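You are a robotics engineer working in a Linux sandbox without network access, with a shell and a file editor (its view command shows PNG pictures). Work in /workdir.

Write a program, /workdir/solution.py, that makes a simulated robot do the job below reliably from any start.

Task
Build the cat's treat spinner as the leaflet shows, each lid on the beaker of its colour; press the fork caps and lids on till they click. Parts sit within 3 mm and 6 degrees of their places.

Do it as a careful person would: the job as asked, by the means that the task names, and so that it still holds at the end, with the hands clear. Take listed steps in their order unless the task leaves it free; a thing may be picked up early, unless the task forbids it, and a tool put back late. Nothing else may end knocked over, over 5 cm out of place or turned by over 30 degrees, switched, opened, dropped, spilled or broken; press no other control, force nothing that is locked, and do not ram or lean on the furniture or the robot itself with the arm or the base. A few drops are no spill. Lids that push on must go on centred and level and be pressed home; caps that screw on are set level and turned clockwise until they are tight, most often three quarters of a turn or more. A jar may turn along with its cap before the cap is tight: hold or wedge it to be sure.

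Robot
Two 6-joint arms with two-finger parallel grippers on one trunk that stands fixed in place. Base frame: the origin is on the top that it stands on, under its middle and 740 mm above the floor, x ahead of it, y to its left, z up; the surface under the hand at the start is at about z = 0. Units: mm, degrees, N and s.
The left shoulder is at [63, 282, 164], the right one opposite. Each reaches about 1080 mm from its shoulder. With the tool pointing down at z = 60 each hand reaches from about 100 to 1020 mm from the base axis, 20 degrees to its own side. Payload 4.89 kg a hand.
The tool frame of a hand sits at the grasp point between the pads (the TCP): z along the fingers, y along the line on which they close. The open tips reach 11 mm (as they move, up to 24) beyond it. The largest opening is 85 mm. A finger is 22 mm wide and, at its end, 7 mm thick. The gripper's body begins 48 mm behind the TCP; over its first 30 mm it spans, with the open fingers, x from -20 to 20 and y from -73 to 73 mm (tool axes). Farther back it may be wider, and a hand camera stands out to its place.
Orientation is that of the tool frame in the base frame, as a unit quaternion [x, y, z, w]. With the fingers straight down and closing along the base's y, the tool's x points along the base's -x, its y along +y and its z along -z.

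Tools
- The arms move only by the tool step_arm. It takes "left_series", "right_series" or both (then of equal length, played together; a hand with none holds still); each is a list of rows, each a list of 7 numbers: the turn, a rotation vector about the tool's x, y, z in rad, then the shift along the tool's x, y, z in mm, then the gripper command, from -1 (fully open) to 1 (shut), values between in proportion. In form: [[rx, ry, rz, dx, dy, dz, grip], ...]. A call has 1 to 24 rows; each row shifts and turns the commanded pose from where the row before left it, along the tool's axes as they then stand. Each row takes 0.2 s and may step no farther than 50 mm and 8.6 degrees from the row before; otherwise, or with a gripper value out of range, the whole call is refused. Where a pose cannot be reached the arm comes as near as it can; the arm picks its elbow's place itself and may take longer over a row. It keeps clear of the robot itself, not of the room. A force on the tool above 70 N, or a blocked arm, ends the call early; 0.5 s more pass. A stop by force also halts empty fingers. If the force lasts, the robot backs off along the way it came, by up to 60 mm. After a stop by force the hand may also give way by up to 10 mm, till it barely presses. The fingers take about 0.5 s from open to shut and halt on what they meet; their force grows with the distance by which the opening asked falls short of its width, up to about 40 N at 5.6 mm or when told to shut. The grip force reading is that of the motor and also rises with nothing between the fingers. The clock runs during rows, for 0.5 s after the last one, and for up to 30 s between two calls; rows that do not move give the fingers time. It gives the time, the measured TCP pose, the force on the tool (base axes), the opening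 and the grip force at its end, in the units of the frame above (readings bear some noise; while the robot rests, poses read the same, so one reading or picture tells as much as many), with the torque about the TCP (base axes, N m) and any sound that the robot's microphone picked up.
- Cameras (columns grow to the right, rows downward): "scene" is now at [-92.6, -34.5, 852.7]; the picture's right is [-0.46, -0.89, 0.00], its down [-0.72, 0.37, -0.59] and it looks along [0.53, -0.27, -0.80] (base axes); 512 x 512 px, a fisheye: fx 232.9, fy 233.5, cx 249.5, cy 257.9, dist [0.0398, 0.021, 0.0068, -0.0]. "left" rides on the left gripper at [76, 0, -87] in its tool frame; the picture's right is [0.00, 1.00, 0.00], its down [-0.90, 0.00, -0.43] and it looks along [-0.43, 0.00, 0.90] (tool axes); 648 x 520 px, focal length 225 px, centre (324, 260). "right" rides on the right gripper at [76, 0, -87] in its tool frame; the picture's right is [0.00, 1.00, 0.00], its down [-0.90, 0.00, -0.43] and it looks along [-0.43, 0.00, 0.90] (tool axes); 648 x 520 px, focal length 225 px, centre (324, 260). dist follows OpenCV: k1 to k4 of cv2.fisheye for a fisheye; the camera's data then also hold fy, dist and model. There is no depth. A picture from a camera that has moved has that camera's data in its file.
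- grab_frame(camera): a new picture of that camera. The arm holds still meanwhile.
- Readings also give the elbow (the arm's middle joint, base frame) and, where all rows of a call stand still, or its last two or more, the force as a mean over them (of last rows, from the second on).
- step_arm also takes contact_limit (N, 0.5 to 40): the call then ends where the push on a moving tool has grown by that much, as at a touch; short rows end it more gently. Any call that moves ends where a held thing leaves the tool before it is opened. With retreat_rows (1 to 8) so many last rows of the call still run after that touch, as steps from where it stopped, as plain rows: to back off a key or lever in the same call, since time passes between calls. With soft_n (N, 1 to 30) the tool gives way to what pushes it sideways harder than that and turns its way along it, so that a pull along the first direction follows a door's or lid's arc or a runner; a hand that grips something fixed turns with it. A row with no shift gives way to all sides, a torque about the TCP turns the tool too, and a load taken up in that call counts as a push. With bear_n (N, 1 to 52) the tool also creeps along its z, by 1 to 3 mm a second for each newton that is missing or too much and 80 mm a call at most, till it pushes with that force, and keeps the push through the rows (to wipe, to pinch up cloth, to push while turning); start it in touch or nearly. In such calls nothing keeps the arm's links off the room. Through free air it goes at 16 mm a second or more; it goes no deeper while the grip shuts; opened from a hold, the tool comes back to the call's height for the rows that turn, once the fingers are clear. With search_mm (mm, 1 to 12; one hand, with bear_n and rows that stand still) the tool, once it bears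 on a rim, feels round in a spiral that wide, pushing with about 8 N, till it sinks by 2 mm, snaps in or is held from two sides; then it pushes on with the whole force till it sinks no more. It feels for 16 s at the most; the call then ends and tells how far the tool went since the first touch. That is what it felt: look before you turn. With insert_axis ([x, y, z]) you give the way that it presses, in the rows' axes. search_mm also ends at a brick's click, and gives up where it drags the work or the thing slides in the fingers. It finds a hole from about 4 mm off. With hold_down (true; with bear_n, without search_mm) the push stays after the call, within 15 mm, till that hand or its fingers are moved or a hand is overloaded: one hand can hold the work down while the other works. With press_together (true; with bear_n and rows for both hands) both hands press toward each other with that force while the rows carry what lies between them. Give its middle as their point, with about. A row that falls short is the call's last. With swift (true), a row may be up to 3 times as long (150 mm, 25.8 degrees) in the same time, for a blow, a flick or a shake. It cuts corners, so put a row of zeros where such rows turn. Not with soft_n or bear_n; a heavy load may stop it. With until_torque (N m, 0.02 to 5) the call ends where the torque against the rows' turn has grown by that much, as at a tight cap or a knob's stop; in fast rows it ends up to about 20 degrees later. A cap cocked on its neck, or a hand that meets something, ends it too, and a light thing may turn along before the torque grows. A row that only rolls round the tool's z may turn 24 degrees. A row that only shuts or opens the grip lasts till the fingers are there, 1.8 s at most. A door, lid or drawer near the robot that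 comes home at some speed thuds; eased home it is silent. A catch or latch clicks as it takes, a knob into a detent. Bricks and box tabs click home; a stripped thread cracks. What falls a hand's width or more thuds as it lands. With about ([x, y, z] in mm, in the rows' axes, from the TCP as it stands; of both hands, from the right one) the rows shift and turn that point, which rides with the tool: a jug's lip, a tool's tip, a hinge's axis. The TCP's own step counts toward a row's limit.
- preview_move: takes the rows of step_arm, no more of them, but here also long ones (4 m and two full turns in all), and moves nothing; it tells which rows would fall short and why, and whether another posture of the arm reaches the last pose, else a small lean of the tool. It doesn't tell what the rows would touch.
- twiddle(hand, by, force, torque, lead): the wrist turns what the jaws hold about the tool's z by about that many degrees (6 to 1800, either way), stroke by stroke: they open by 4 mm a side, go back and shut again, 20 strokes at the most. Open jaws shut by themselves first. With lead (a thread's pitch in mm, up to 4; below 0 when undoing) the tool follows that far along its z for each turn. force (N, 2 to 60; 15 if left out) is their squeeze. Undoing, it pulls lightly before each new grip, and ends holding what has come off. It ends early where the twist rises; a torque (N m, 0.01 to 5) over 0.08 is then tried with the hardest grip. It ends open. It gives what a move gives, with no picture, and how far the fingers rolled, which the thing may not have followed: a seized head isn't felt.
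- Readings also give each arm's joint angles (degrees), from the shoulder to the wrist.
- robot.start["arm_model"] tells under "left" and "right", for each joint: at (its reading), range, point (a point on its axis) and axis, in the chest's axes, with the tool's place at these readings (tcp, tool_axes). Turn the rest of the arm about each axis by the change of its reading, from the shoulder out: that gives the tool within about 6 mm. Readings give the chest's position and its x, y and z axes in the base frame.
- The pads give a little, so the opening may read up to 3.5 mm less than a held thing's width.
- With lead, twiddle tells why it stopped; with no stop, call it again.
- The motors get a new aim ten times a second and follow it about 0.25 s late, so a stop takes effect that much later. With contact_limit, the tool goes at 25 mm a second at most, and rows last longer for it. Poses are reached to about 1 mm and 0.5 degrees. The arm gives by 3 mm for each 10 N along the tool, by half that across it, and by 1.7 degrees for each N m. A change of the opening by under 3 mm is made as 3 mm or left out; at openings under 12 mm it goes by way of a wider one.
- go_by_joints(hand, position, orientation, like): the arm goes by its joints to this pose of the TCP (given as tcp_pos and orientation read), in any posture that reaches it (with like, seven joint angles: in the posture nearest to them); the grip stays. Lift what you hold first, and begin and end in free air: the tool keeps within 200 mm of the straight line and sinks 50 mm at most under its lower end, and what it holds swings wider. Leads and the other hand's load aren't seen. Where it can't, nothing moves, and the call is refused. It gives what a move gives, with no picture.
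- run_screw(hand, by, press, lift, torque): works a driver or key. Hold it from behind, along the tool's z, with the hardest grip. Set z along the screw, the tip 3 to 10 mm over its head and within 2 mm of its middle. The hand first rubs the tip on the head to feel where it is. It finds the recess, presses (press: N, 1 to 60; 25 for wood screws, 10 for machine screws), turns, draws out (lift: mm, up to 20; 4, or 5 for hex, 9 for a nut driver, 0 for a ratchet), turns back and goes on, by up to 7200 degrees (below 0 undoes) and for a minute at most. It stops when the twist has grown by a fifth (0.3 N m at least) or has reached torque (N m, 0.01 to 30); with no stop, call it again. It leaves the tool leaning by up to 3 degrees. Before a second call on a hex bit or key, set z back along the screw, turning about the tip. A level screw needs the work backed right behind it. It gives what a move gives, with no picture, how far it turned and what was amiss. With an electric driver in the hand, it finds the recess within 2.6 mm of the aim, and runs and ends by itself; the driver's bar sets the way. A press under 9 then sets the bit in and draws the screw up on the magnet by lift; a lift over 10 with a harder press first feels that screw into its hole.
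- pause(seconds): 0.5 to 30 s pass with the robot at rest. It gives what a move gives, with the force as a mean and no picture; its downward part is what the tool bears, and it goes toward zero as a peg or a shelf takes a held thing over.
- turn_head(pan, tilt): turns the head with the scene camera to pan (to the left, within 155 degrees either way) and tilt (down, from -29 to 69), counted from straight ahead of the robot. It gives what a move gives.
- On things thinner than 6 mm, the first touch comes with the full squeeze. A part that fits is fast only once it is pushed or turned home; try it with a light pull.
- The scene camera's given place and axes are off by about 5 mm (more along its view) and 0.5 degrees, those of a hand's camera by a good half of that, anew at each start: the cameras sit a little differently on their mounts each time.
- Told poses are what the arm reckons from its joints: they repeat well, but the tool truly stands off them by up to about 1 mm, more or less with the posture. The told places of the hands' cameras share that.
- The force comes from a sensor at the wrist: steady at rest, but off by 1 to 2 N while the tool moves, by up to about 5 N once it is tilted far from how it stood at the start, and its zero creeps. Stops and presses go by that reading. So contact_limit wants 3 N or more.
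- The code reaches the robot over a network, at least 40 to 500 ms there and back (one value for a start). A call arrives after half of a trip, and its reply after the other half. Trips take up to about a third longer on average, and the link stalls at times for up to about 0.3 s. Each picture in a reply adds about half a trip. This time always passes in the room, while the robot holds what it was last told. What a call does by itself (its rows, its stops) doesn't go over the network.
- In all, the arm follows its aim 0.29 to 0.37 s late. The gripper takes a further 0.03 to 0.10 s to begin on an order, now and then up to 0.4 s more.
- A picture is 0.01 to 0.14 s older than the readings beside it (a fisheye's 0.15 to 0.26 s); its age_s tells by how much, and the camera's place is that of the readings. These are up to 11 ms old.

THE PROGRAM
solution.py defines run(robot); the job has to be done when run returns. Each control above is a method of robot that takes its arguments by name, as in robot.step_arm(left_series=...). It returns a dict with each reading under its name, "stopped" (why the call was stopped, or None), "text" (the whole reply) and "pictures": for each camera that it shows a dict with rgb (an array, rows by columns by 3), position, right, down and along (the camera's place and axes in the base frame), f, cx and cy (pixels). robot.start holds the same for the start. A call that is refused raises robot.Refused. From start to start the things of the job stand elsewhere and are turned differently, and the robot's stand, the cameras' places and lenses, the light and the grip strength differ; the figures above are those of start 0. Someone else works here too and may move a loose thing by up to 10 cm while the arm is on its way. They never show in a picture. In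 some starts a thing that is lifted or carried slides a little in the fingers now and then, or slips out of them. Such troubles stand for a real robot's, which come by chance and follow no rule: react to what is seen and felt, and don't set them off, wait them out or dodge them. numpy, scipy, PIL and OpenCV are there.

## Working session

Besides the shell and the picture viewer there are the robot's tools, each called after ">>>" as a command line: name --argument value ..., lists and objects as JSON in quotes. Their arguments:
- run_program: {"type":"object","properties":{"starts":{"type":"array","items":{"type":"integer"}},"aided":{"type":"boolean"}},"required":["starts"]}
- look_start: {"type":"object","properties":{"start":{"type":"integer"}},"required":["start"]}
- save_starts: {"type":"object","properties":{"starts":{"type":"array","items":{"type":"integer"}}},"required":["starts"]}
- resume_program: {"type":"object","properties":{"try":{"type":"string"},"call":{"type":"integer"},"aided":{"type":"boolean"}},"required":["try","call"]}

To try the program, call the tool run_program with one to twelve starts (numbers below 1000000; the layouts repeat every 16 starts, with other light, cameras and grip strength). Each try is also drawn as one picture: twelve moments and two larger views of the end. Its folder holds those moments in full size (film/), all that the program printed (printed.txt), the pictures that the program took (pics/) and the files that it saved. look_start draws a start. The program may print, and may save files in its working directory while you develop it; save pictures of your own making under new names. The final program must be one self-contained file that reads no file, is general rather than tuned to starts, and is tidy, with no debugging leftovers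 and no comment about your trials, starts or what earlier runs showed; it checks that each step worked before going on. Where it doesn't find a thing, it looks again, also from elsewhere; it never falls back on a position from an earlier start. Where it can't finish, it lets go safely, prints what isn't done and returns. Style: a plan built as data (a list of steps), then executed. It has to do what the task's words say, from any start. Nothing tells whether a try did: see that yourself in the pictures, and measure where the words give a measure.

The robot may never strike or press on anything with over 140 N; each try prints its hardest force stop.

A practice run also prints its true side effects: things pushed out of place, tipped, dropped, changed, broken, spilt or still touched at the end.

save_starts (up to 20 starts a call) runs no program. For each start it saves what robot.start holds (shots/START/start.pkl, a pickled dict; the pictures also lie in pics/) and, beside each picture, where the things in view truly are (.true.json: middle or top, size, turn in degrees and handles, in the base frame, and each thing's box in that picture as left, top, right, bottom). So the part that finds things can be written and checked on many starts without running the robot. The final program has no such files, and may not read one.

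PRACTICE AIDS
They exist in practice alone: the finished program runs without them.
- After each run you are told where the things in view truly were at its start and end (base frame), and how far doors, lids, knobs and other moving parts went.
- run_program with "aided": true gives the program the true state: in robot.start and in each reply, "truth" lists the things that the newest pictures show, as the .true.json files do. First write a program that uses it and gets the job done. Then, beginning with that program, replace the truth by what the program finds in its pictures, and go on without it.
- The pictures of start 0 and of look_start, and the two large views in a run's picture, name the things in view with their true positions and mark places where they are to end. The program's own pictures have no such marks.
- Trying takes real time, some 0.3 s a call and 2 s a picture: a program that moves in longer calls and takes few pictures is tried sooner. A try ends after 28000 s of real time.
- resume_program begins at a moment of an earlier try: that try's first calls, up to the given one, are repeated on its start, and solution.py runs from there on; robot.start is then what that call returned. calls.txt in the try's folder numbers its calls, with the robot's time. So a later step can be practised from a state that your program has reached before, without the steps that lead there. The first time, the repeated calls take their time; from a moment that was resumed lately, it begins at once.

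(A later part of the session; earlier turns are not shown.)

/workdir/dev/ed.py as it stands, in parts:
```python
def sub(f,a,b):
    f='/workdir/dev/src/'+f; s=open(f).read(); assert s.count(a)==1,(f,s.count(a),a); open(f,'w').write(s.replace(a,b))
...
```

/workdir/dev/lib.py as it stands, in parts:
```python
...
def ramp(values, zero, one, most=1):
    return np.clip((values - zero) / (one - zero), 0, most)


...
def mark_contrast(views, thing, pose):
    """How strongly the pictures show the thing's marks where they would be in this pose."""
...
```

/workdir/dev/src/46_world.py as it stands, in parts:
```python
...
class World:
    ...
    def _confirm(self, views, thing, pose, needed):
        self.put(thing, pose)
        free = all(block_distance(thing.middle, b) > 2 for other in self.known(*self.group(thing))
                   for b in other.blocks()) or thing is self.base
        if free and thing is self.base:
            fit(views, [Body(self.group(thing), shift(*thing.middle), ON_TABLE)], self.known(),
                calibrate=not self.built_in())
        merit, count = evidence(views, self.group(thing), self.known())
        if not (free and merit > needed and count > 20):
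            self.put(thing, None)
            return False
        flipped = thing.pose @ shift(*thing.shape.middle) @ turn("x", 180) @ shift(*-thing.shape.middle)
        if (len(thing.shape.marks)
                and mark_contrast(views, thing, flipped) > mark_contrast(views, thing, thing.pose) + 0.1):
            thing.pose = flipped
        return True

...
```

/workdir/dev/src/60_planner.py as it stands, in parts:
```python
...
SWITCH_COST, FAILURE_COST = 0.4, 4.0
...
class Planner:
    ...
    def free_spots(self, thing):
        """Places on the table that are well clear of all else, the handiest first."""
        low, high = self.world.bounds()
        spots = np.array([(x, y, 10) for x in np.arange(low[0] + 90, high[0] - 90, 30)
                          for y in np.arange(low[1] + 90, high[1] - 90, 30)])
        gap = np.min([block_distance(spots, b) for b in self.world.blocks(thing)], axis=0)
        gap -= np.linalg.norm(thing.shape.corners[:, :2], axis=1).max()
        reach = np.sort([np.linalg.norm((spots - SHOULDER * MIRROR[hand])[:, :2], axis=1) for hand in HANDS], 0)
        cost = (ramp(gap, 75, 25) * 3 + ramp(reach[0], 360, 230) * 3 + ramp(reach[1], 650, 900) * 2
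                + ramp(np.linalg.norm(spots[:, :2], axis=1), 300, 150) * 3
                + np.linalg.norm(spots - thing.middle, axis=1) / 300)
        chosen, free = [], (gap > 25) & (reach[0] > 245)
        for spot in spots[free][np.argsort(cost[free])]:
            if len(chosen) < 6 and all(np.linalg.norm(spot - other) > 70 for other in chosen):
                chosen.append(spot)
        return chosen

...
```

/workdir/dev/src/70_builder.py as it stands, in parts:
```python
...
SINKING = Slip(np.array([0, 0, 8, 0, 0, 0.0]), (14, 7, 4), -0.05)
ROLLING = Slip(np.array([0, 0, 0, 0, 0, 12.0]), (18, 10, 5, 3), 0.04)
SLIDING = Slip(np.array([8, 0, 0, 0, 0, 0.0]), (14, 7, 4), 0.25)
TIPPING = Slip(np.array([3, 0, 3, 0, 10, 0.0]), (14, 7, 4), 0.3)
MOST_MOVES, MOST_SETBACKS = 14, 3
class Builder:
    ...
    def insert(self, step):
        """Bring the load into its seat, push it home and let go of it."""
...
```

```bash
cd /workdir && cat dev/src/70_builder.py dev/src/80_plan.py
```

```text
# ---------------------------------------------------------------- doing the job

# Survey poses of the left hand as x, y, z, yaw and pitch; the right hand's are mirrored.
HIGH_VIEWS = [(480, 286, 330, 0, -10), (300, 286, 330, 0, -25), (280, 60, 330, 0, -20), (480, 20, 330, 0, -10)]
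ROLLED_VIEWS = [(290, 70, 250, 75, 0), (290, 40, 250, -90, 0), (250, 20, 250, -165, 0)]
MORE_VIEWS = [(330, 470, 330, 0, -25), (560, 430, 330, 0, -10), (60, 130, 330, -60, -10), (-20, 150, 330, -90, 10)]
JUST_TAKEN, IN_HAND = np.array([2, 0.4, 0, 0, 0, 0.1]), np.array([0.12, 0.12, 2, 0.05, 0.3, 0.05])
SIDEWAYS = np.array([0.7, 0.7, 0, 0, 0, 0])
# How a load may slip between the pads, and how much better that must fit a picture to be believed.
Slip = namedtuple("Slip", "slack reaches gain")
SINKING = Slip(np.array([0, 0, 8, 0, 0, 0.0]), (14, 7, 4), -0.05)
ROLLING = Slip(np.array([0, 0, 0, 0, 0, 12.0]), (18, 10, 5, 3), 0.04)
SLIDING = Slip(np.array([8, 0, 0, 0, 0, 0.0]), (14, 7, 4), 0.25)
TIPPING = Slip(np.array([3, 0, 3, 0, 10, 0.0]), (14, 7, 4), 0.3)
MOST_MOVES, MOST_SETBACKS = 14, 3


class Builder:
    """Finds the parts, and brings each to its seat."""

    def __init__(self, robot):
        self.rig, self.world = Rig(robot), World()
        self.planner, self.held = Planner(self.world, self.rig), None

    # ------------------------------------------------------------ moving

    def load(self, hand):
        """What the hand carries, as balls in the tool frame, and the things that they stand for."""
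        if not self.held or self.held.hand != hand:
            return None, []
        points = apply(inverse(self.held.grasp), self.held.thing.shape.outline())
        return np.c_[points, np.ones(len(points))], [self.held.thing]

    def space(self, hand):
        load, skip = self.load(hand)
        opening = self.held.width if skip else self.rig.opening[hand]
        return self.planner.space(hand, opening, self.rig.pose(OTHER[hand]), skip, load)

    def feel(self, hand, way, **options):
        """Move through some poses, minding the load; True if nothing stopped the hand."""
        arrived = self.rig.follow(hand, way, **options)
        if self.held and self.held.hand == hand:
            self.mind_load()
        return arrived

    def mind_load(self):
        hand, thing = self.held.hand, self.held.thing
        thing.pose = self.rig.pose(hand) @ inverse(self.held.grasp)
        if self.rig.width(hand) < self.held.width - 6 or "left the tool" in str(self.rig.reply["stopped"]):
            self.held = None
            self.world.lose(thing)
            raise Trouble(f"the {thing.name} is not in the fingers")

    def move(self, hand, way, **options):
        if not self.feel(hand, way, **options):
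            raise Trouble(f"the {hand} arm did not get to {way[-1][:3, 3].round()}")

    def travel(self, hand, goal):
        legs = self.space(hand).route(self.rig.asked[hand], goal)
        if legs is None:
            raise NoWay(f"the {hand} arm has no way to {goal[:3, 3].round()}")
        for leg in legs:
            self.move(hand, leg)

    def park(self, hand, park=None):
        park = park or self.planner.parks(hand)[0]
        goal = park_pose(hand, park)
        if np.abs(untwist(inverse(goal) @ self.rig.pose(hand))).max() > 5:
            self.travel(hand, goal)
        self.planner.parked[hand] = park

    def make_way(self, hand, park=None):
        """Park the other arm; the hand first draws back if it is in the way."""
        self.planner.busy = hand
        try:
            self.park(OTHER[hand], park)
        except NoWay:
            self.park(hand)
            self.park(OTHER[hand], park)

    # ------------------------------------------------------------ looking

    def look(self, hand, resting=None):
        """A picture from the hand's camera, which also tells how its load sits in the fingers.
        A load that is not lifted yet comes with the pose in which it rested."""
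        picture = self.rig.picture(hand)
        capsules = MAST + [capsule for h in HANDS for capsule in
                           arm_capsules(h, self.rig.pose(h), self.rig.width(h))[:9 if h == hand else None]]
        view = View(picture, hand, self.world.mounts, self.rig.width(hand), capsules)
        self.rig.correct(hand, view.tool)
        if self.held and self.held.hand == hand:
            self.mind_load()
            self.fit_load(view, resting)
            view.clear = view.clear_of([self.held.thing])
        if self.world.measured:
            view.keep_to_table(*self.world.bounds())
        return view

    def fit_load(self, view, resting):
        """Measure where the pads have taken the load, or how it has slipped between them since."""
        thing, scene = self.held.thing, self.world.known()
        across = unit(np.cross(view.tool[:3, 1], UP))
        pads = frame(np.c_[across, np.cross(UP, across), UP],
                     apply(view.tool, (0, 0, tip_reach(self.held.width) - BITE / 2)))
        slips = [SINKING] + [ROLLING] * (thing.kind == "beaker") + [SLIDING, TIPPING]
        if resting is not None:
            thing.pose = shift(z=(resting - thing.pose)[2, 3]) @ thing.pose
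            slips = [Slip(JUST_TAKEN + (0, 0, 0, 0, 0, 2 * (thing.kind == "beaker")), (5, 3, 2, 2), -0.05)]
        merit = evidence([view], [thing], scene)[0]
        for slip in slips:
            before = thing.pose
            fit([view], [Body([thing], thing.pose if slip is ROLLING else pads, slip.slack)], scene, slip.reaches)
            if resting is None:
                fit([view], [Body([thing], pads, IN_HAND)], scene, (3, 2))
            after = evidence([view], [thing], scene)[0]
            thing.pose, merit = (thing.pose, after) if after > max(merit + slip.gain, GONE) else (before, merit)
        self.held = self.held._replace(grasp=inverse(thing.pose) @ view.tool)

    def visit(self, hand, poses):
        """Pictures from those of some poses that the hand can get to."""
        views = []
        if not self.load(hand)[1]:
            self.rig.opening[hand] = FULL_OPENING
        for pose in poses:
            if self.space(hand).room([pose])[0] >= LEAST_ROOM:
                with contextlib.suppress(NoWay):
                    self.travel(hand, pose)
                    views.append(self.look(hand))
        return views

    def tour(self, rows):
        """Pictures from some survey poses, by both hands."""
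        views = []
        for hand in HANDS:
            self.make_way(hand)
            side = -MIRROR[hand][1]
            views += self.visit(hand, [tool_pose(x, side * y, z, side * yaw, pitch) for x, y, z, yaw, pitch in rows])
        return views

    def survey(self):
        """Find the table and the things, and learn how the cameras sit on the hands."""
        for hand in HANDS:
            self.move(hand, [shift(z=400 - self.rig.pose(hand)[2, 3]) @ self.rig.pose(hand)])
        views = self.tour(HIGH_VIEWS)
        self.world.measure_table(views)
        self.world.search(views, passes=[(SURE, False)])
        views += self.tour(ROLLED_VIEWS)
        self.world.calibrate(views)
        self.world.search(views)
        if self.world.lost():
            views += self.tour(MORE_VIEWS)
            self.world.search(views)
        self.world.calibrate(views)
        for thing in self.world.known():
            if tilt_of(thing.pose) > 1:
                self.world.lose(thing)
        self.find("base")

    def examine(self, place):
        """Pictures of a place from near by and from several sides."""
        hands = [self.held.hand] if self.held else HANDS
        options = [(self.planner.viewpoints(hand, place, *self.load(hand)), hand) for hand in hands]
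        poses, hand = max(options, key=lambda option: (len(option[0]), option[1] == self.planner.busy))
        self.make_way(hand, self.planner.parked[OTHER[hand]])
        return self.visit(hand, poses)

    def find(self, needed):
        """Look for what is lost: near where it was, then, if it is needed now, all over the table."""
        for thing in self.world.lost():
            if thing.pose is None and thing.near is not None:
                place, thing.near = thing.near, None
                views = self.examine(place)
                self.notice(*views)
                self.world.search(views, place, 220)
        for lift in (0, -50, 50):
            if self.world.base.pose is not None and any(t.name == needed for t in self.world.loose()):
                return
            views = self.tour([(x, y, z + lift, yaw + lift, pitch) for x, y, z, yaw, pitch in HIGH_VIEWS + MORE_VIEWS])
            self.notice(*views)
            self.world.search(views)
        if self.world.base.pose is None or not any(t.name == needed for t in self.world.loose()):
            raise Impasse(f"the {'base' if self.world.base.pose is None else needed} is not to be found")

    def notice(self, *views):
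        """Count as lost what these pictures no longer show in its place; True if there is any."""
        gone = self.world.missed(views, *([self.held.thing] if self.held else []))
        for thing in gone:
            self.world.lose(thing)
        return bool(gone)

    # ------------------------------------------------------------ taking and putting

    def choose(self, step):
        """The next move toward this step: its part to the seat or to a handier place, or else a part
        that is in the way to a free place."""
        things, best = [t for t in self.world.loose() if t.name == step.part], None
        free = [thing for thing in things if not self.world.leaning_on(thing)]
        for thing in free:
            best = self.planner.direct(thing, step.seat, best.cost if best else np.inf) or best
        if not best:
            others = [other for thing in things for other in self.world.leaning_on(thing)]
            others += self.planner.hemming() + [other for thing in things for other in self.world.crowding(thing)]
            relays = itertools.chain((self.planner.relay(thing, step.seat) for thing in free),
                                     (self.planner.relay(other) for other in others
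                                      if not self.world.leaning_on(other)))
            best = next(filter(None, relays), None)
        if not best:
            for thing in things:
                self.world.lose(thing)
            raise Trouble(f"no grasp fits the {step.part}")
        return best

    def take(self, move):
        hand, thing = move.hand, move.thing
        self.planner.failures.append((hand, thing.pose @ move.grasp))
        self.make_way(hand, move.park)
        self.rig.opening[hand] = move.width + PLAY
        looks = [thing.pose @ move.grasp @ shift(z=-back) for back in FAR_LOOKS]
        self.travel(hand, looks[int(self.space(hand).room(looks)[0] < LEAST_ROOM)])
        for back in (NEAR_LOOK, 25):
            view = self.look(hand)
            if not self.world.track([view], thing):
                self.world.lose(thing)
            if thing.pose is None or self.notice(view):
                raise Trouble(f"things are not as they were round the {thing.name}")
            tool = thing.pose @ move.grasp
            way = [tool @ shift(z=-gap) for gap in (0, 20, 45)]
            if self.space(hand).room(way).min() < 0.5 or back == NEAR_LOOK and not self.rig.reachable(hand, tool):
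                raise Trouble(f"there is no room to take the {thing.name} so")
            self.move(hand, [tool @ shift(z=-back)], pace=25)
        if not self.feel(hand, [tool], pace=5, contact_limit=8):
            self.move(hand, [tool @ shift(z=-60)])
            self.world.lose(thing)
            raise Trouble(f"the fingers met something at the {thing.name}")
        if abs(self.rig.grip(hand, 0) - move.width) > 4:
            self.rig.grip(hand, move.width + PLAY)
            self.move(hand, [tool @ shift(z=-60)])
            self.world.lose(thing)
            raise Trouble(f"the fingers did not close on the {thing.name} as they should")
        self.planner.failures.pop()
        self.held = move
        self.look(hand, resting=tool @ inverse(move.grasp))
        if not self.feel(hand, [shift(z=LIFT) @ tool], pace=5, contact_limit=10):
            self.release()
            raise Trouble(f"the {thing.name} is held fast")

    def bring(self, goals, height):
        """Carry the load to a height over the best of these poses, and return that pose."""
        put = self.planner.put(self.held, goals)
        if put.goal is None:
            raise Trouble(f"the {self.held.thing.name} cannot be brought there as it is held")
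        self.planner.failures.append((self.held.hand, put.goal @ self.held.grasp))
        self.make_way(self.held.hand, put.park)
        self.travel(self.held.hand, shift(z=height) @ put.goal @ self.held.grasp)
        if not self.rig.reachable(self.held.hand, put.goal @ self.held.grasp):
            raise Trouble(f"the place for the {self.held.thing.name} is out of reach")
        self.planner.failures.pop()
        return put.goal

    def lower(self, goal, depth, force):
        """Lower the load toward a pose, at most so far past it, till it meets this force. Returns
        how far above the pose it ends."""
        hand = self.held.hand
        self.feel(hand, [shift(z=-depth) @ goal @ self.held.grasp], pace=1.6, contact_limit=force)
        return (self.held.thing.pose - goal)[2, 3]

    def release(self):
        """Let go of the load where it is, draw back, and return a picture of it."""
        hand, tool, width = self.held.hand, self.rig.pose(self.held.hand), self.held.width
        if np.linalg.norm((self.rig.asked[hand] - tool)[:3, 3]) > 2:
            self.rig.follow(hand, [tool], pace=4)
        self.held = None
        self.rig.grip(hand, width + PLAY)
        self.move(hand, [tool @ shift(z=-60)], pace=15)
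        return self.look(hand)

    def set_down(self):
        """Put the load down in a free place on the table."""
        move = self.held if self.held.goal is not None else self.planner.set_down(self.held)
        self.held = self.held._replace(goal=None)
        if move is None:
            raise Trouble(f"there is no place to set the {self.held.thing.name} down")
        goal = self.bring([move.goal], HOVER)
        if self.notice(self.look(move.hand)):
            raise Trouble("things have moved round the free place")
        self.move(move.hand, [shift(z=8) @ goal @ self.held.grasp], pace=20)
        self.lower(goal, 8, 4)
        view = self.release()
        move.thing.pose = goal
        if not self.world.track([view], move.thing):
            self.world.lose(move.thing)

    # ------------------------------------------------------------ building in

    def aim(self, views, step, spin):
        """Where the pictures show the seat, given how the parts that take the new one stand."""
        base = self.world.base
        if not self.world.track(views, base):
            self.world.lose(base)
            raise Trouble("the base is not where it was")
        offsets = []
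        for host in self.world.built_in():
            if host.kind == step.host and abs(host.seat[0, 3] - step.seat[0, 3]) < 50:
                fit(views, [Body([host], host.pose, SIDEWAYS)], self.world.known(), (4, 2.5, 2))
                offsets.append((host.pose - base.pose @ host.seat)[:3, 3])
        return shift(*np.mean(offsets or [np.zeros(3)], axis=0)) @ base.pose @ step.seat @ spin

    def insert(self, step):
        """Bring the load into its seat, push it home and let go of it."""
        hand, thing = self.held.hand, self.held.thing
        goal = self.bring(self.planner.seats(thing, self.held.grasp, step.seat), step.entry + HOVER)
        spin, views = inverse(self.world.base.pose @ step.seat) @ goal, []
        for gap in (7, 3):
            views.append(self.look(hand))
            goal = self.aim(views, step, spin)
            self.move(hand, [shift(z=step.entry + gap) @ goal @ self.held.grasp], pace=15)
        self.rig.clicks = 0
        left = self.lower(goal, 5, 6)
        if step.push and left < step.entry - 1 and not self.rig.clicks:
            left = self.lower(goal, 3 + 0.3 * step.push, step.push)
        if left > step.play and not self.rig.clicks:
            way_down = (-UP @ self.rig.pose(hand)[:3, :3]).tolist()
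            self.rig.step(hand, [self.rig.asked[hand]] * 3, bear_n=max(step.push, 10), search_mm=4,
                          insert_axis=way_down)
            self.feel(hand, [self.rig.pose(hand)])
            left = (thing.pose - goal)[2, 3]
        if left > step.play and not self.rig.clicks:
            self.feel(hand, [shift(z=step.entry + 15 - left) @ self.rig.pose(hand)], pace=5, contact_limit=10)
            raise Trouble(f"the {thing.name} stuck {left:.0f} mm above its seat")
        view = self.release()
        thing.pose, thing.seat = goal, step.seat
        if not (step.clicks and self.rig.clicks):
            self.check(thing, view)

    def check(self, thing, view):
        """Make sure that a part sits in its seat; if it does not, it counts as loose again."""
        if self.world.sits([view], thing):
            return
        views = self.examine(thing.middle)
        if not self.world.sits(views, thing):
            thing.seat = None
            self.world.fit_freely(views, thing)
            if evidence(views, [thing], self.world.known())[0] < LIKELY:
                self.world.lose(thing)
            raise Trouble(f"the {thing.name} does not sit in its place")

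    def press(self, thing):
        """Press a part in its seat with the finger tips on its top, till it clicks."""
        move = self.planner.press(thing)
        if move is None:
            raise Trouble(f"no hand can press the {thing.name}")
        hand, tool = move.hand, move.goal @ move.grasp
        self.planner.failures.append((hand, tool))
        self.make_way(hand, move.park)
        self.rig.opening[hand] = move.width
        self.travel(hand, shift(z=25) @ tool)
        self.move(hand, [shift(z=8) @ tool], pace=8)
        for force in (25, 40):
            if not self.rig.clicks:
                self.rig.follow(hand, [shift(z=-4 - 0.3 * force) @ tool], pace=1.6, contact_limit=force)
        self.move(hand, [shift(z=25) @ tool], pace=12)
        if not self.rig.clicks:
            self.rig.opening[hand] = FULL_OPENING
            self.move(hand, [shift(z=60) @ tool], pace=15)
            self.check(thing, self.look(hand))
            raise Trouble(f"the {thing.name} did not click")
        self.planner.failures.pop()

    def build_in(self, step):
        """Do one step of the plan, trying again after each trouble."""
        setbacks = 0
        for _ in range(MOST_MOVES):
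            try:
                if not self.world.part_in(step.seat):
                    self.find(step.part)
                    if not self.held:
                        setbacks = 0
                        self.take(self.choose(step))
                    if self.held.goal is not None or self.held.thing.name != step.part or setbacks >= MOST_SETBACKS:
                        self.set_down()
                        continue
                    self.insert(step)
                if step.clicks and not self.rig.clicks:
                    self.press(self.world.part_in(step.seat))
                return
            except Trouble as trouble:
                setbacks += 1
                print(f"{step.part}: {trouble}")
        raise Impasse(f"the {step.part} could not be built in")

    def let_go(self):
        """Set the load down in a free place, or else on whatever lies under it."""
        try:
            self.set_down()
        except Trouble:
            if self.held:
                thing = self.held.thing
                self.lower(thing.shape.resting(thing.pose, *thing.middle[:2]), 8, 4)
                self.release()

    def finish(self):
        """Put down what is still held, and draw both hands clear."""
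        for hand in sorted(HANDS, key=lambda hand: hand != self.planner.busy):
            try:
                if self.held:
                    self.let_go()
                self.park(hand)
            except Trouble as trouble:
                print(f"While drawing back: {trouble}")
# ---------------------------------------------------------------- the plan

Step = namedtuple("Step", "stage part seat entry play push clicks host")
BEAKERS_X = (SOCKETS_X[1:] + SOCKETS_X[:-1]) / 2

# For each part: its picture in the leaflet, its seat on the base, how far above that it begins to
# enter, how far above it the part may seem to stop, how hard it is then pushed home (N), whether
# it clicks, and the kind of part that takes it.
PLAN = (
    [Step(2, "trough", shift(0, RECESS_Y, 20), 7, 2.2, 0, False, None)]
    + [Step(3, "upright", shift(x, SOCKETS_Y, 9), 18, 5, 14, False, None) for x in SOCKETS_X]
    + [Step(4, f"{colour} beaker", shift(x, SOCKETS_Y, 51), 19, 5, 0, False, "upright")
       for colour, x in zip(COLOURS, BEAKERS_X)]
    + [Step(5, "cap", shift(x, SOCKETS_Y, 116.5), 5.5, 2.8, 24, True, "upright") for x in SOCKETS_X]
    + [Step(6, f"{colour} lid", shift(x, SOCKETS_Y, 123), 8, 3.5, 24, True, "beaker")
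       for colour, x in zip(COLOURS, BEAKERS_X)])


def in_order(steps, base_pose):
    """The leaflet's order; within a picture, parts that would hem in a shoulder come last."""
    def shoulder_gap(step):
        place = (base_pose @ step.seat)[:2, 3]
        return min(300, *(np.linalg.norm(place - (SHOULDER * MIRROR[hand])[:2]) for hand in HANDS))

    return sorted(steps, key=lambda step: (step.stage, -shoulder_gap(step)))


def run(robot):
    builder, steps = Builder(robot), PLAN
    try:
        builder.survey()
        steps = in_order(steps, builder.world.base.pose)
        while steps:
            builder.build_in(steps[0])
            steps.pop(0)
    except (Trouble, Impasse, robot.Refused) as trouble:
        print(f"Stopped: {trouble}. Not built in: {', '.join(step.part for step in steps)}.")
    builder.finish()
```

```bash
cd /workdir && cat dev/ed.py dev/x_log.py dev/rl.py dev/t_plan.py dev/mess.sh; ls runs | tail -20
```

```text
def sub(f,a,b):
    f='/workdir/dev/src/'+f; s=open(f).read(); assert s.count(a)==1,(f,s.count(a),a); open(f,'w').write(s.replace(a,b))
def method(f,name,new):
    """replace a method (4-space def) or function by name"""
    import re
    f='/workdir/dev/src/'+f; s=open(f).read()
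    ind='    ' if new.startswith('    ') or not new and ('    def '+name+'(') in s else ''
    m=re.search(r'^'+ind+r'def '+name+r'\(.*?(?=^'+ind+r'(def |@|# ---|class )|^\S|\Z)',s[:],re.S|re.M) if ind else re.search(r'^def '+name+r'\(.*?\n(?=^\S|\Z)',s,re.S|re.M)
    assert m,(f,name)
    tail=m.group(0)[len(m.group(0).rstrip('\n')):]
    open(f,'w').write(s[:m.start()]+(new.rstrip('\n')+tail if new else '')+s[m.end():])
import pickle,time,copy,traceback
_B=Builder; _run=run; LOG=[]; TXT=[]; T0=time.time()
NAME={'spinner base':'base','treat trough':'trough','fork cap':'cap'}
def say(*a): TXT.append(' '.join(str(x) for x in a))
def r1(x): return np.round(np.asarray(x,float),1).tolist()
_print=print
def print(*a): say('!!',*a); _print(*a)
class Spy:
    def __init__(s,robot): s.r=robot; s.start=robot.start; s.Refused=robot.Refused; s.n=0; s.last=robot.start
    def __getattr__(s,name):
        f=getattr(s.r,name)
        def g(**k):
            r=f(**k); s.n+=1
            if name!='preview_move': s.last=r
            if name=='step_arm' and (r['stopped'] or r.get('heard') or 'out of reach' in r['text']):
                h='left' if 'left_series' in k else 'right'
                st=str(r['stopped']); st='touch' if 'as much as was asked' in st else st[:200]
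                say('    .' if st=='touch' and not r.get('heard') else '    *',s.n,[(a,b) for a,b in k.items() if 'series' not in a and a!='insert_axis'],st,r.get('heard') or '','F',r[h+'_force'],'w',r[h+'_grip_width'], r['text'][-300:] if 'out of reach' in r['text'] else '')
            if name=='preview_move' and 'fall short' in r['text']: say('    preview',r['text'][:300])
            return r
        return g
def terr(t,truth):
    if t.pose is None or not truth: return None
    C=[x for x in truth if NAME.get(x['name'],x['name'])==t.name]
    if not C: return None
    c=min(C,key=lambda x:np.linalg.norm(t.middle-x['centre']))
    return r1(t.middle-c['centre']),0 if t.kind=='lid' else r1((yaw_of(t.pose)-c['yaw']+90)%180-90),r1(tilt_of(t.pose)),c['tilt']
class Builder(_B):
    tag=''
    def __init__(s,robot): _B.__init__(s,robot); s.spy=robot; global BB; BB=s
    def state(s):
        W=s.world; h=s.held
        return dict(poses=[None if t.pose is None else t.pose.copy() for t in W.things],seats=[t.seat for t in W.things],mounts=dict(W.mounts),far=W.far,left=W.left,held=h and (h.hand,W.things.index(h.thing),h.grasp,h.width),pans=dict(s.planner.parked),opening=dict(s.rig.opening))
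    def look(s,hand,**k):
        st=s.state(); pic=[]; f=s.rig.picture
        s.rig.picture=lambda h:(pic.append(f(h)),pic[0])[1]
        try: v=_B.look(s,hand,**k)
        finally:
            del s.rig.picture
            p=dict(pic[0]); p['rgb']=cv2.imencode('.png',p['rgb'])[1]
            LOG.append(dict(cam=hand,name=s.tag,call=s.spy.n,pic=p,poses={h:s.rig.pose(h) for h in HANDS},opening={h:s.rig.width(h) for h in HANDS},truth=s.spy.last.get('truth'),state=st))
        s.truth=s.spy.last.get('truth'); return v
    def fit_load(s,view,r):
        g=s.held.grasp; _B.fit_load(s,view,r); t=s.held.thing
        say('   load' if r is None else '   ref ',len(LOG),r1(untwist(g@inverse(s.held.grasp))),'ev %.2f/%d'%evidence([view],[t],s.world.known()),terr(t,s.spy.last.get('truth')) or '')
    def survey(s):
        s.tag='survey'; _B.survey(s); T=[x for e in LOG for x in e['truth'] or []]
        say('survey',len(LOG),'t=%d'%(time.time()-T0),s.world.far,s.world.left,{h:r1(untwist(m)) for h,m in s.world.mounts.items()},'lost',[t.name for t in s.world.lost()])
        if T: say('  ',[(t.name,terr(t,T)) for t in s.world.known() if terr(t,T) and np.abs(terr(t,T)[0]).max()>1.5])
    def examine(s,place):
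        s.tag='examine'; say(' examine',r1(place),'pic',len(LOG),'call',s.spy.n); return _B.examine(s,place)
    def build_in(s,step):
        say('STEP',step.part,'call',s.spy.n,'pic',len(LOG),'t=%d'%(time.time()-T0)); STATES[s.spy.n]=s.state(); _B.build_in(s,step)
    def take(s,m):
        s.tag='take'; tool=m.thing.pose@m.grasp; p=m.thing.middle
        say(' take',m.thing.name,r1(p),m.hand,'cost %.1f'%m.cost,'tilt %d/%d'%(angle_between(tool[:3,2],-UP),angle_between(m.grasp[:3,2],-UP)),'park',m.park,'relay '+str(r1(m.goal[:3,3])) if m.goal is not None else '')
        _B.take(s,m); say('   took: moved',r1((m.thing.middle-p)[:2]),'w',s.rig.width(m.hand))
    def aim(s,views,step,spin):
        p=s.world.base.pose; g=_B.aim(s,views,step,spin); b=s.world.base
        say('   aim base',r1(untwist(inverse(p)@b.pose)),'ev %.2f/%d'%evidence(views[-1:],s.world.group(b),s.world.known()),'host',r1((g-b.pose@step.seat)[:2,3]),terr(b,s.truth) or ''); return g
    def insert(s,step): s.tag='insert'; return _B.insert(s,step)
    def lower(s,goal,depth,force):
        z=_B.lower(s,goal,depth,force); say('   lower',force,'->',r1((s.held.thing.pose-goal)[:3,3]),'clicks',s.rig.clicks); return z
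    def release(s):
        s.tag='after'; t=s.held.thing; v=_B.release(s); say('   released',terr(t,s.truth) or ''); return v
    def press(s,t): say('   PRESS'); return _B.press(s,t)
STATES={}
_fit=fit
def fit(views,bodies,scene,*a,**k):
    p=bodies[0].things[0].pose if bodies else None; r=_fit(views,bodies,scene,*a,**k)
    if bodies and bodies[0].slack is IN_SEAT:
        t=bodies[0].things[0]; say('   sits',t.name,r1(untwist(inverse(p)@t.pose)),'ev %.2f/%d'%evidence(views,[t],scene))
    return r
def run(robot):
    try: _run(Spy(robot))
    except Exception: print(traceback.format_exc()[-900:])
    finally:
        say('END t=%d'%(time.time()-T0),'calls',BB.spy.n,'pics',len(LOG),'simtime',BB.rig.reply['time'])
        open('trace.txt','w').write('\n'.join(TXT)+'\n'); pickle.dump((LOG,STATES),open('log.pkl','wb'))
"""read traced runs"""
from viz import *
import glob
def load(run):
    LOG,ST=pickle.load(open(f'/workdir/runs/{run}/log.pkl','rb')); return LOG
def ortho(p): return None if p is None else frame(Rotation.from_matrix(p[:3,:3]).as_matrix(),p[:3,3])
def restore(e):
    st=e['state']; W=World(); W.mounts.update(st['mounts']); W.far,W.left=st['far'],st['left']; W.measured=W.far<1500
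    for t,p,s in zip(W.things,st['poses'],st['seats']): t.pose,t.seat=ortho(p),s
    return W
def view(e,W):
    p=dict(e['pic']); p['rgb']=cv2.imdecode(p['rgb'],1)
    caps=MAST+[c for h in HANDS for c in arm_capsules(h,ortho(e['poses'][h]),e['opening'][h])[:9 if h==e['cam'] else None]]
    v=View(p,e['cam'],W.mounts,e['opening'][e['cam']],caps)
    if W.measured: v.keep_to_table(*W.bounds())
    return v
def both(e):
    W=restore(e); v=view(e,W); h=e['state']['held']; held=None
    if h and h[0]==e['cam']: held=W.things[h[1]]; held.pose=ortho(v.tool@inverse(h[2]))
    return W,v,held
def tpose(t,truth):
    C=[x for x in truth if NAME.get(x['name'],x['name'])==t.name]; c=min(C,key=lambda x:np.linalg.norm(t.middle-x['centre'])); return c
def rgb(e): return cv2.imdecode(e['pic']['rgb'],1)
"""offline: whole Builder logic with a kinematic fake rig and perfect sight. args: layouts; env MESS=seed scatters/tips things"""
from viz import *
import json,glob,os,lib
def layout(s):
    f=f'dev/world{s}.pkl'; W=World()
    if os.path.exists(f):
        D=pickle.load(open(f,'rb')); W.far,W.left=D[:2]
        for t,p in zip(W.things,D[2]): t.pose=p
    else:
        T={(x['name'],*x['centre']):x for c in ('scene','left','right') for x in json.load(open(f'shots/{s}/pics/000_{c}.true.json'))['things']}
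        W.far,W.left=780,640
        for t in from_truth(T.values()): [x for x in W.things if x.name==t.name and x.pose is None][0].pose=t.pose
    if s==1:
        for t,p in zip(W.things,pickle.load(open('/tmp/w1.pkl','rb'))[0]): t.pose=p
    W.things=[t for t in W.things if t.pose is not None]; W.measured=True
    return W
class FakeRig:
    def __init__(s): s.asked={h:park_pose(h,PARKS[0]) for h in HANDS}; s.opening={h:85. for h in HANDS}; s.clicks=0; s.reply={'stopped':None}; s.rows=0; s.w=0
    def pose(s,h): return s.asked[h]
    def width(s,h): return s.w
    def follow(s,h,way,pace=48,**k):
        s.rows+=len(Rig._paced([s.asked[h]]+list(way),pace))+3; p=way[-1]; s.asked[h]=frame(Rotation.from_matrix(p[:3,:3]).as_matrix(),p[:3,3]); return True
    def grip(s,h,o): s.opening[h]=o; return s.w
    def reachable(s,h,p): return True
class Sim(Builder):
    def __init__(s,W):
        s.rig=FakeRig(); s.world=W; s.planner=Planner(W,s.rig); s.held=None; s.out=[]; s.was={}
        W.track=W.sits=lambda *a:True; W.missed=lambda *a:[]
        def lose(t): s.was[t]=t.pose; World.lose(W,t)
        def search(*a):
            for t in W.lost(): t.pose=s.was[t]
        W.lose,W.search=lose,search
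    def look(s,h,resting=None): return None
    def aim(s,v,step,spin): return s.world.base.pose@step.seat@spin
    def lower(s,goal,d,f): s.feel(s.held.hand,[goal@s.held.grasp]); s.rig.clicks=1; return 0
    def take(s,m):
        s.rig.w=m.width; tool=m.thing.pose@m.grasp
        s.out.append('%s%s%s'%(m.hand[0],int(angle_between(tool[:3,2],-UP)+.5) or '','R' if m.goal is not None else '')); Builder.take(s,m)
    def travel(s,h,g):
        t0=time.time(); Builder.travel(s,h,g)
        if time.time()-t0>2.5: s.out.append('(%.0fs)'%(time.time()-t0))
def mess(W,seed):
    rng=np.random.default_rng(seed); parts=[t for t in W.things if t.kind not in('base','leaflet')]
    for t in rng.choice(parts,6,replace=False):
        for _ in range(50):
            a=rng.uniform(0,6.3); xy=t.middle[:2]+rng.uniform(30,100)*np.array([np.cos(a),np.sin(a)])
            rest=t.shape.rests[rng.integers(len(t.shape.rests))] if rng.random()<.5 and t.kind in os.environ.get('TIP','upright beaker cap') else np.eye(4)
            p=t.shape.resting(turn('z',rng.uniform(0,360))@rest,*xy); pts=apply(p,t.shape.outline())
            if min(block_distance(pts,b).min() for b in W.blocks(t))>8 and min(np.linalg.norm((pts-SHOULDER*MIRROR[h])[:,:2],axis=1).min() for h in HANDS)>95 and np.linalg.norm(pts[:,:2],axis=1).min()>80 and xy[0]>W.far-830 and free_gap(pts)>0:
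                t.pose=p; break
def free_gap(pts): return min(np.linalg.norm(pts-skeleton(h,np.zeros((1,6)))[1]['housing'][1][0],axis=1).min()-60 for h in HANDS)
if __name__=='__main__':
  for s in map(int,sys.argv[1:]):
    W=layout(s)
    if 'MESS' in os.environ: mess(W,int(os.environ['MESS'])*100+s)
    B=Sim(W); t0=time.time(); lib.print=lambda *a:B.out.append('['+a[0].split(': ')[-1][:60]+']')
    try:
        for st in in_order(PLAN,W.base.pose):
            if not any(t.name==st.part for t in W.loose()): B.out.append('MISSING'); continue
            B.out.append('| '+st.part[0]+st.part.split()[-1][:1]); B.build_in(st)
    except Impasse as e: B.out.append('IMPASSE '+str(e))
    B.finish(); print(s,'%.0fs'%(time.time()-t0),'rows',B.rig.rows,' '.join(B.out)[:900],flush=True)
# usage: mess.sh seed
cd /workdir; (for s in 0 1 2 3 4 5 6 15; do MESS=$1 timeout 70 python3 dev/t_plan.py $s || echo $s TIMEOUT; done > /tmp/a.txt 2>&1 & for s in 7 8 9 10 11 12 13 14; do MESS=$1 timeout 70 python3 dev/t_plan.py $s || echo $s TIMEOUT; done > /tmp/b.txt 2>&1; wait); cat /tmp/a.txt /tmp/b.txt | sed -E 's/\| [a-z]{2} [lr](15|30)? / /g; s/MISSING//g; s/rows [0-9]+//; s/ +/ /g' | cut -c1-260
009_start7
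009_start8
009_start9
010_start0
011_start0
012_start0
013_start0
014_start0
015_start0
016_start0
017_start0
017_start2
018_start2
019_start2
020_start0
020_start1
020_start15
020_start3
021_start2
021_start8
```

```bash
cd /workdir && cat > /tmp/e.py <<'EOF'
import sys; sys.path.insert(0,'dev')
from ed import *
sub('60_planner.py','''        cost = (ramp(gap, 75, 25) * 3 + ramp(reach[0], 360, 230) * 3 + ramp(reach[1], 650, 900) * 2
                + ramp(np.linalg.norm(spots[:, :2], axis=1), 300, 150) * 3
                + np.linalg.norm(spots - thing.middle, axis=1) / 300)
        chosen, free = [], (gap > 25) & (reach[0] > 245)
''','''        from_mast = np.linalg.norm(spots[:, :2], axis=1)
        cost = (ramp(gap, 75, 25) * 3 + ramp(reach[0], 360, 230) * 3 + ramp(reach[1], 650, 900) * 2
                + ramp(from_mast, 300, 150) * 3 + np.linalg.norm(spots - thing.middle, axis=1) / 300)
        chosen, free = [], (gap > 25) & (reach[0] > 245) & (from_mast > 180)
        for _, tool in self.failures:
            cost += FAILURE_COST * (np.linalg.norm(spots[:, :2] - tool[:2, 3], axis=1) < 50)
''')
sub('70_builder.py','''        slips = [SINKING] + [ROLLING] * (thing.kind == "beaker") + [SLIDING, TIPPING]
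''','''        slips = [SINKING] + [ROLLING] * (thing.kind == "beaker") + [SLIDING, TIPPING] * (thing.shape.radius > 40)
''')
sub('46_world.py','''        if (len(thing.shape.marks)
                and mark_contrast(views, thing, flipped) > mark_contrast(views, thing, thing.pose) + 0.1):
            thing.pose = flipped
''','''        if len(thing.shape.marks):
            gain = mark_contrast(views, thing, flipped) - mark_contrast(views, thing, thing.pose)
            thing.pose = flipped if gain > (0.25 if thing.kind == "lid" else 0.1) else thing.pose
''')
sub('70_builder.py','MOST_MOVES, MOST_SETBACKS = 14, 3','MOST_MOVES, MOST_SETBACKS = 20, 3')
EOF
python3 /tmp/e.py && python3 dev/build.py dev/x_log.py && ls /tmp/w1.pkl; timeout 200 python3 dev/t_plan.py 1 15 13 | cut -c1-400
```

```text
/tmp/w1.pkl
1 8s rows 1535 | tt r22R r | uu r | uu r | uu r | uu r45 | rb r | yb r | bb r | cc r | cc r | cc r | cc r | rl r | yl l | bl l
15 17s rows 1688 | tt r | uu r | uu r | uu r | uu l | bb r | rb r | yb l15R l | cc r | cc r | cc r | cc l15 | bl r15 | rl r30 | yl r15
13 13s rows 1549 | tt l15R l | uu l | uu l | uu l | uu l | rb l | yb l | bb l | cc l | cc l15 | cc l15 | cc r15R l | rl l | yl l | bl l
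```

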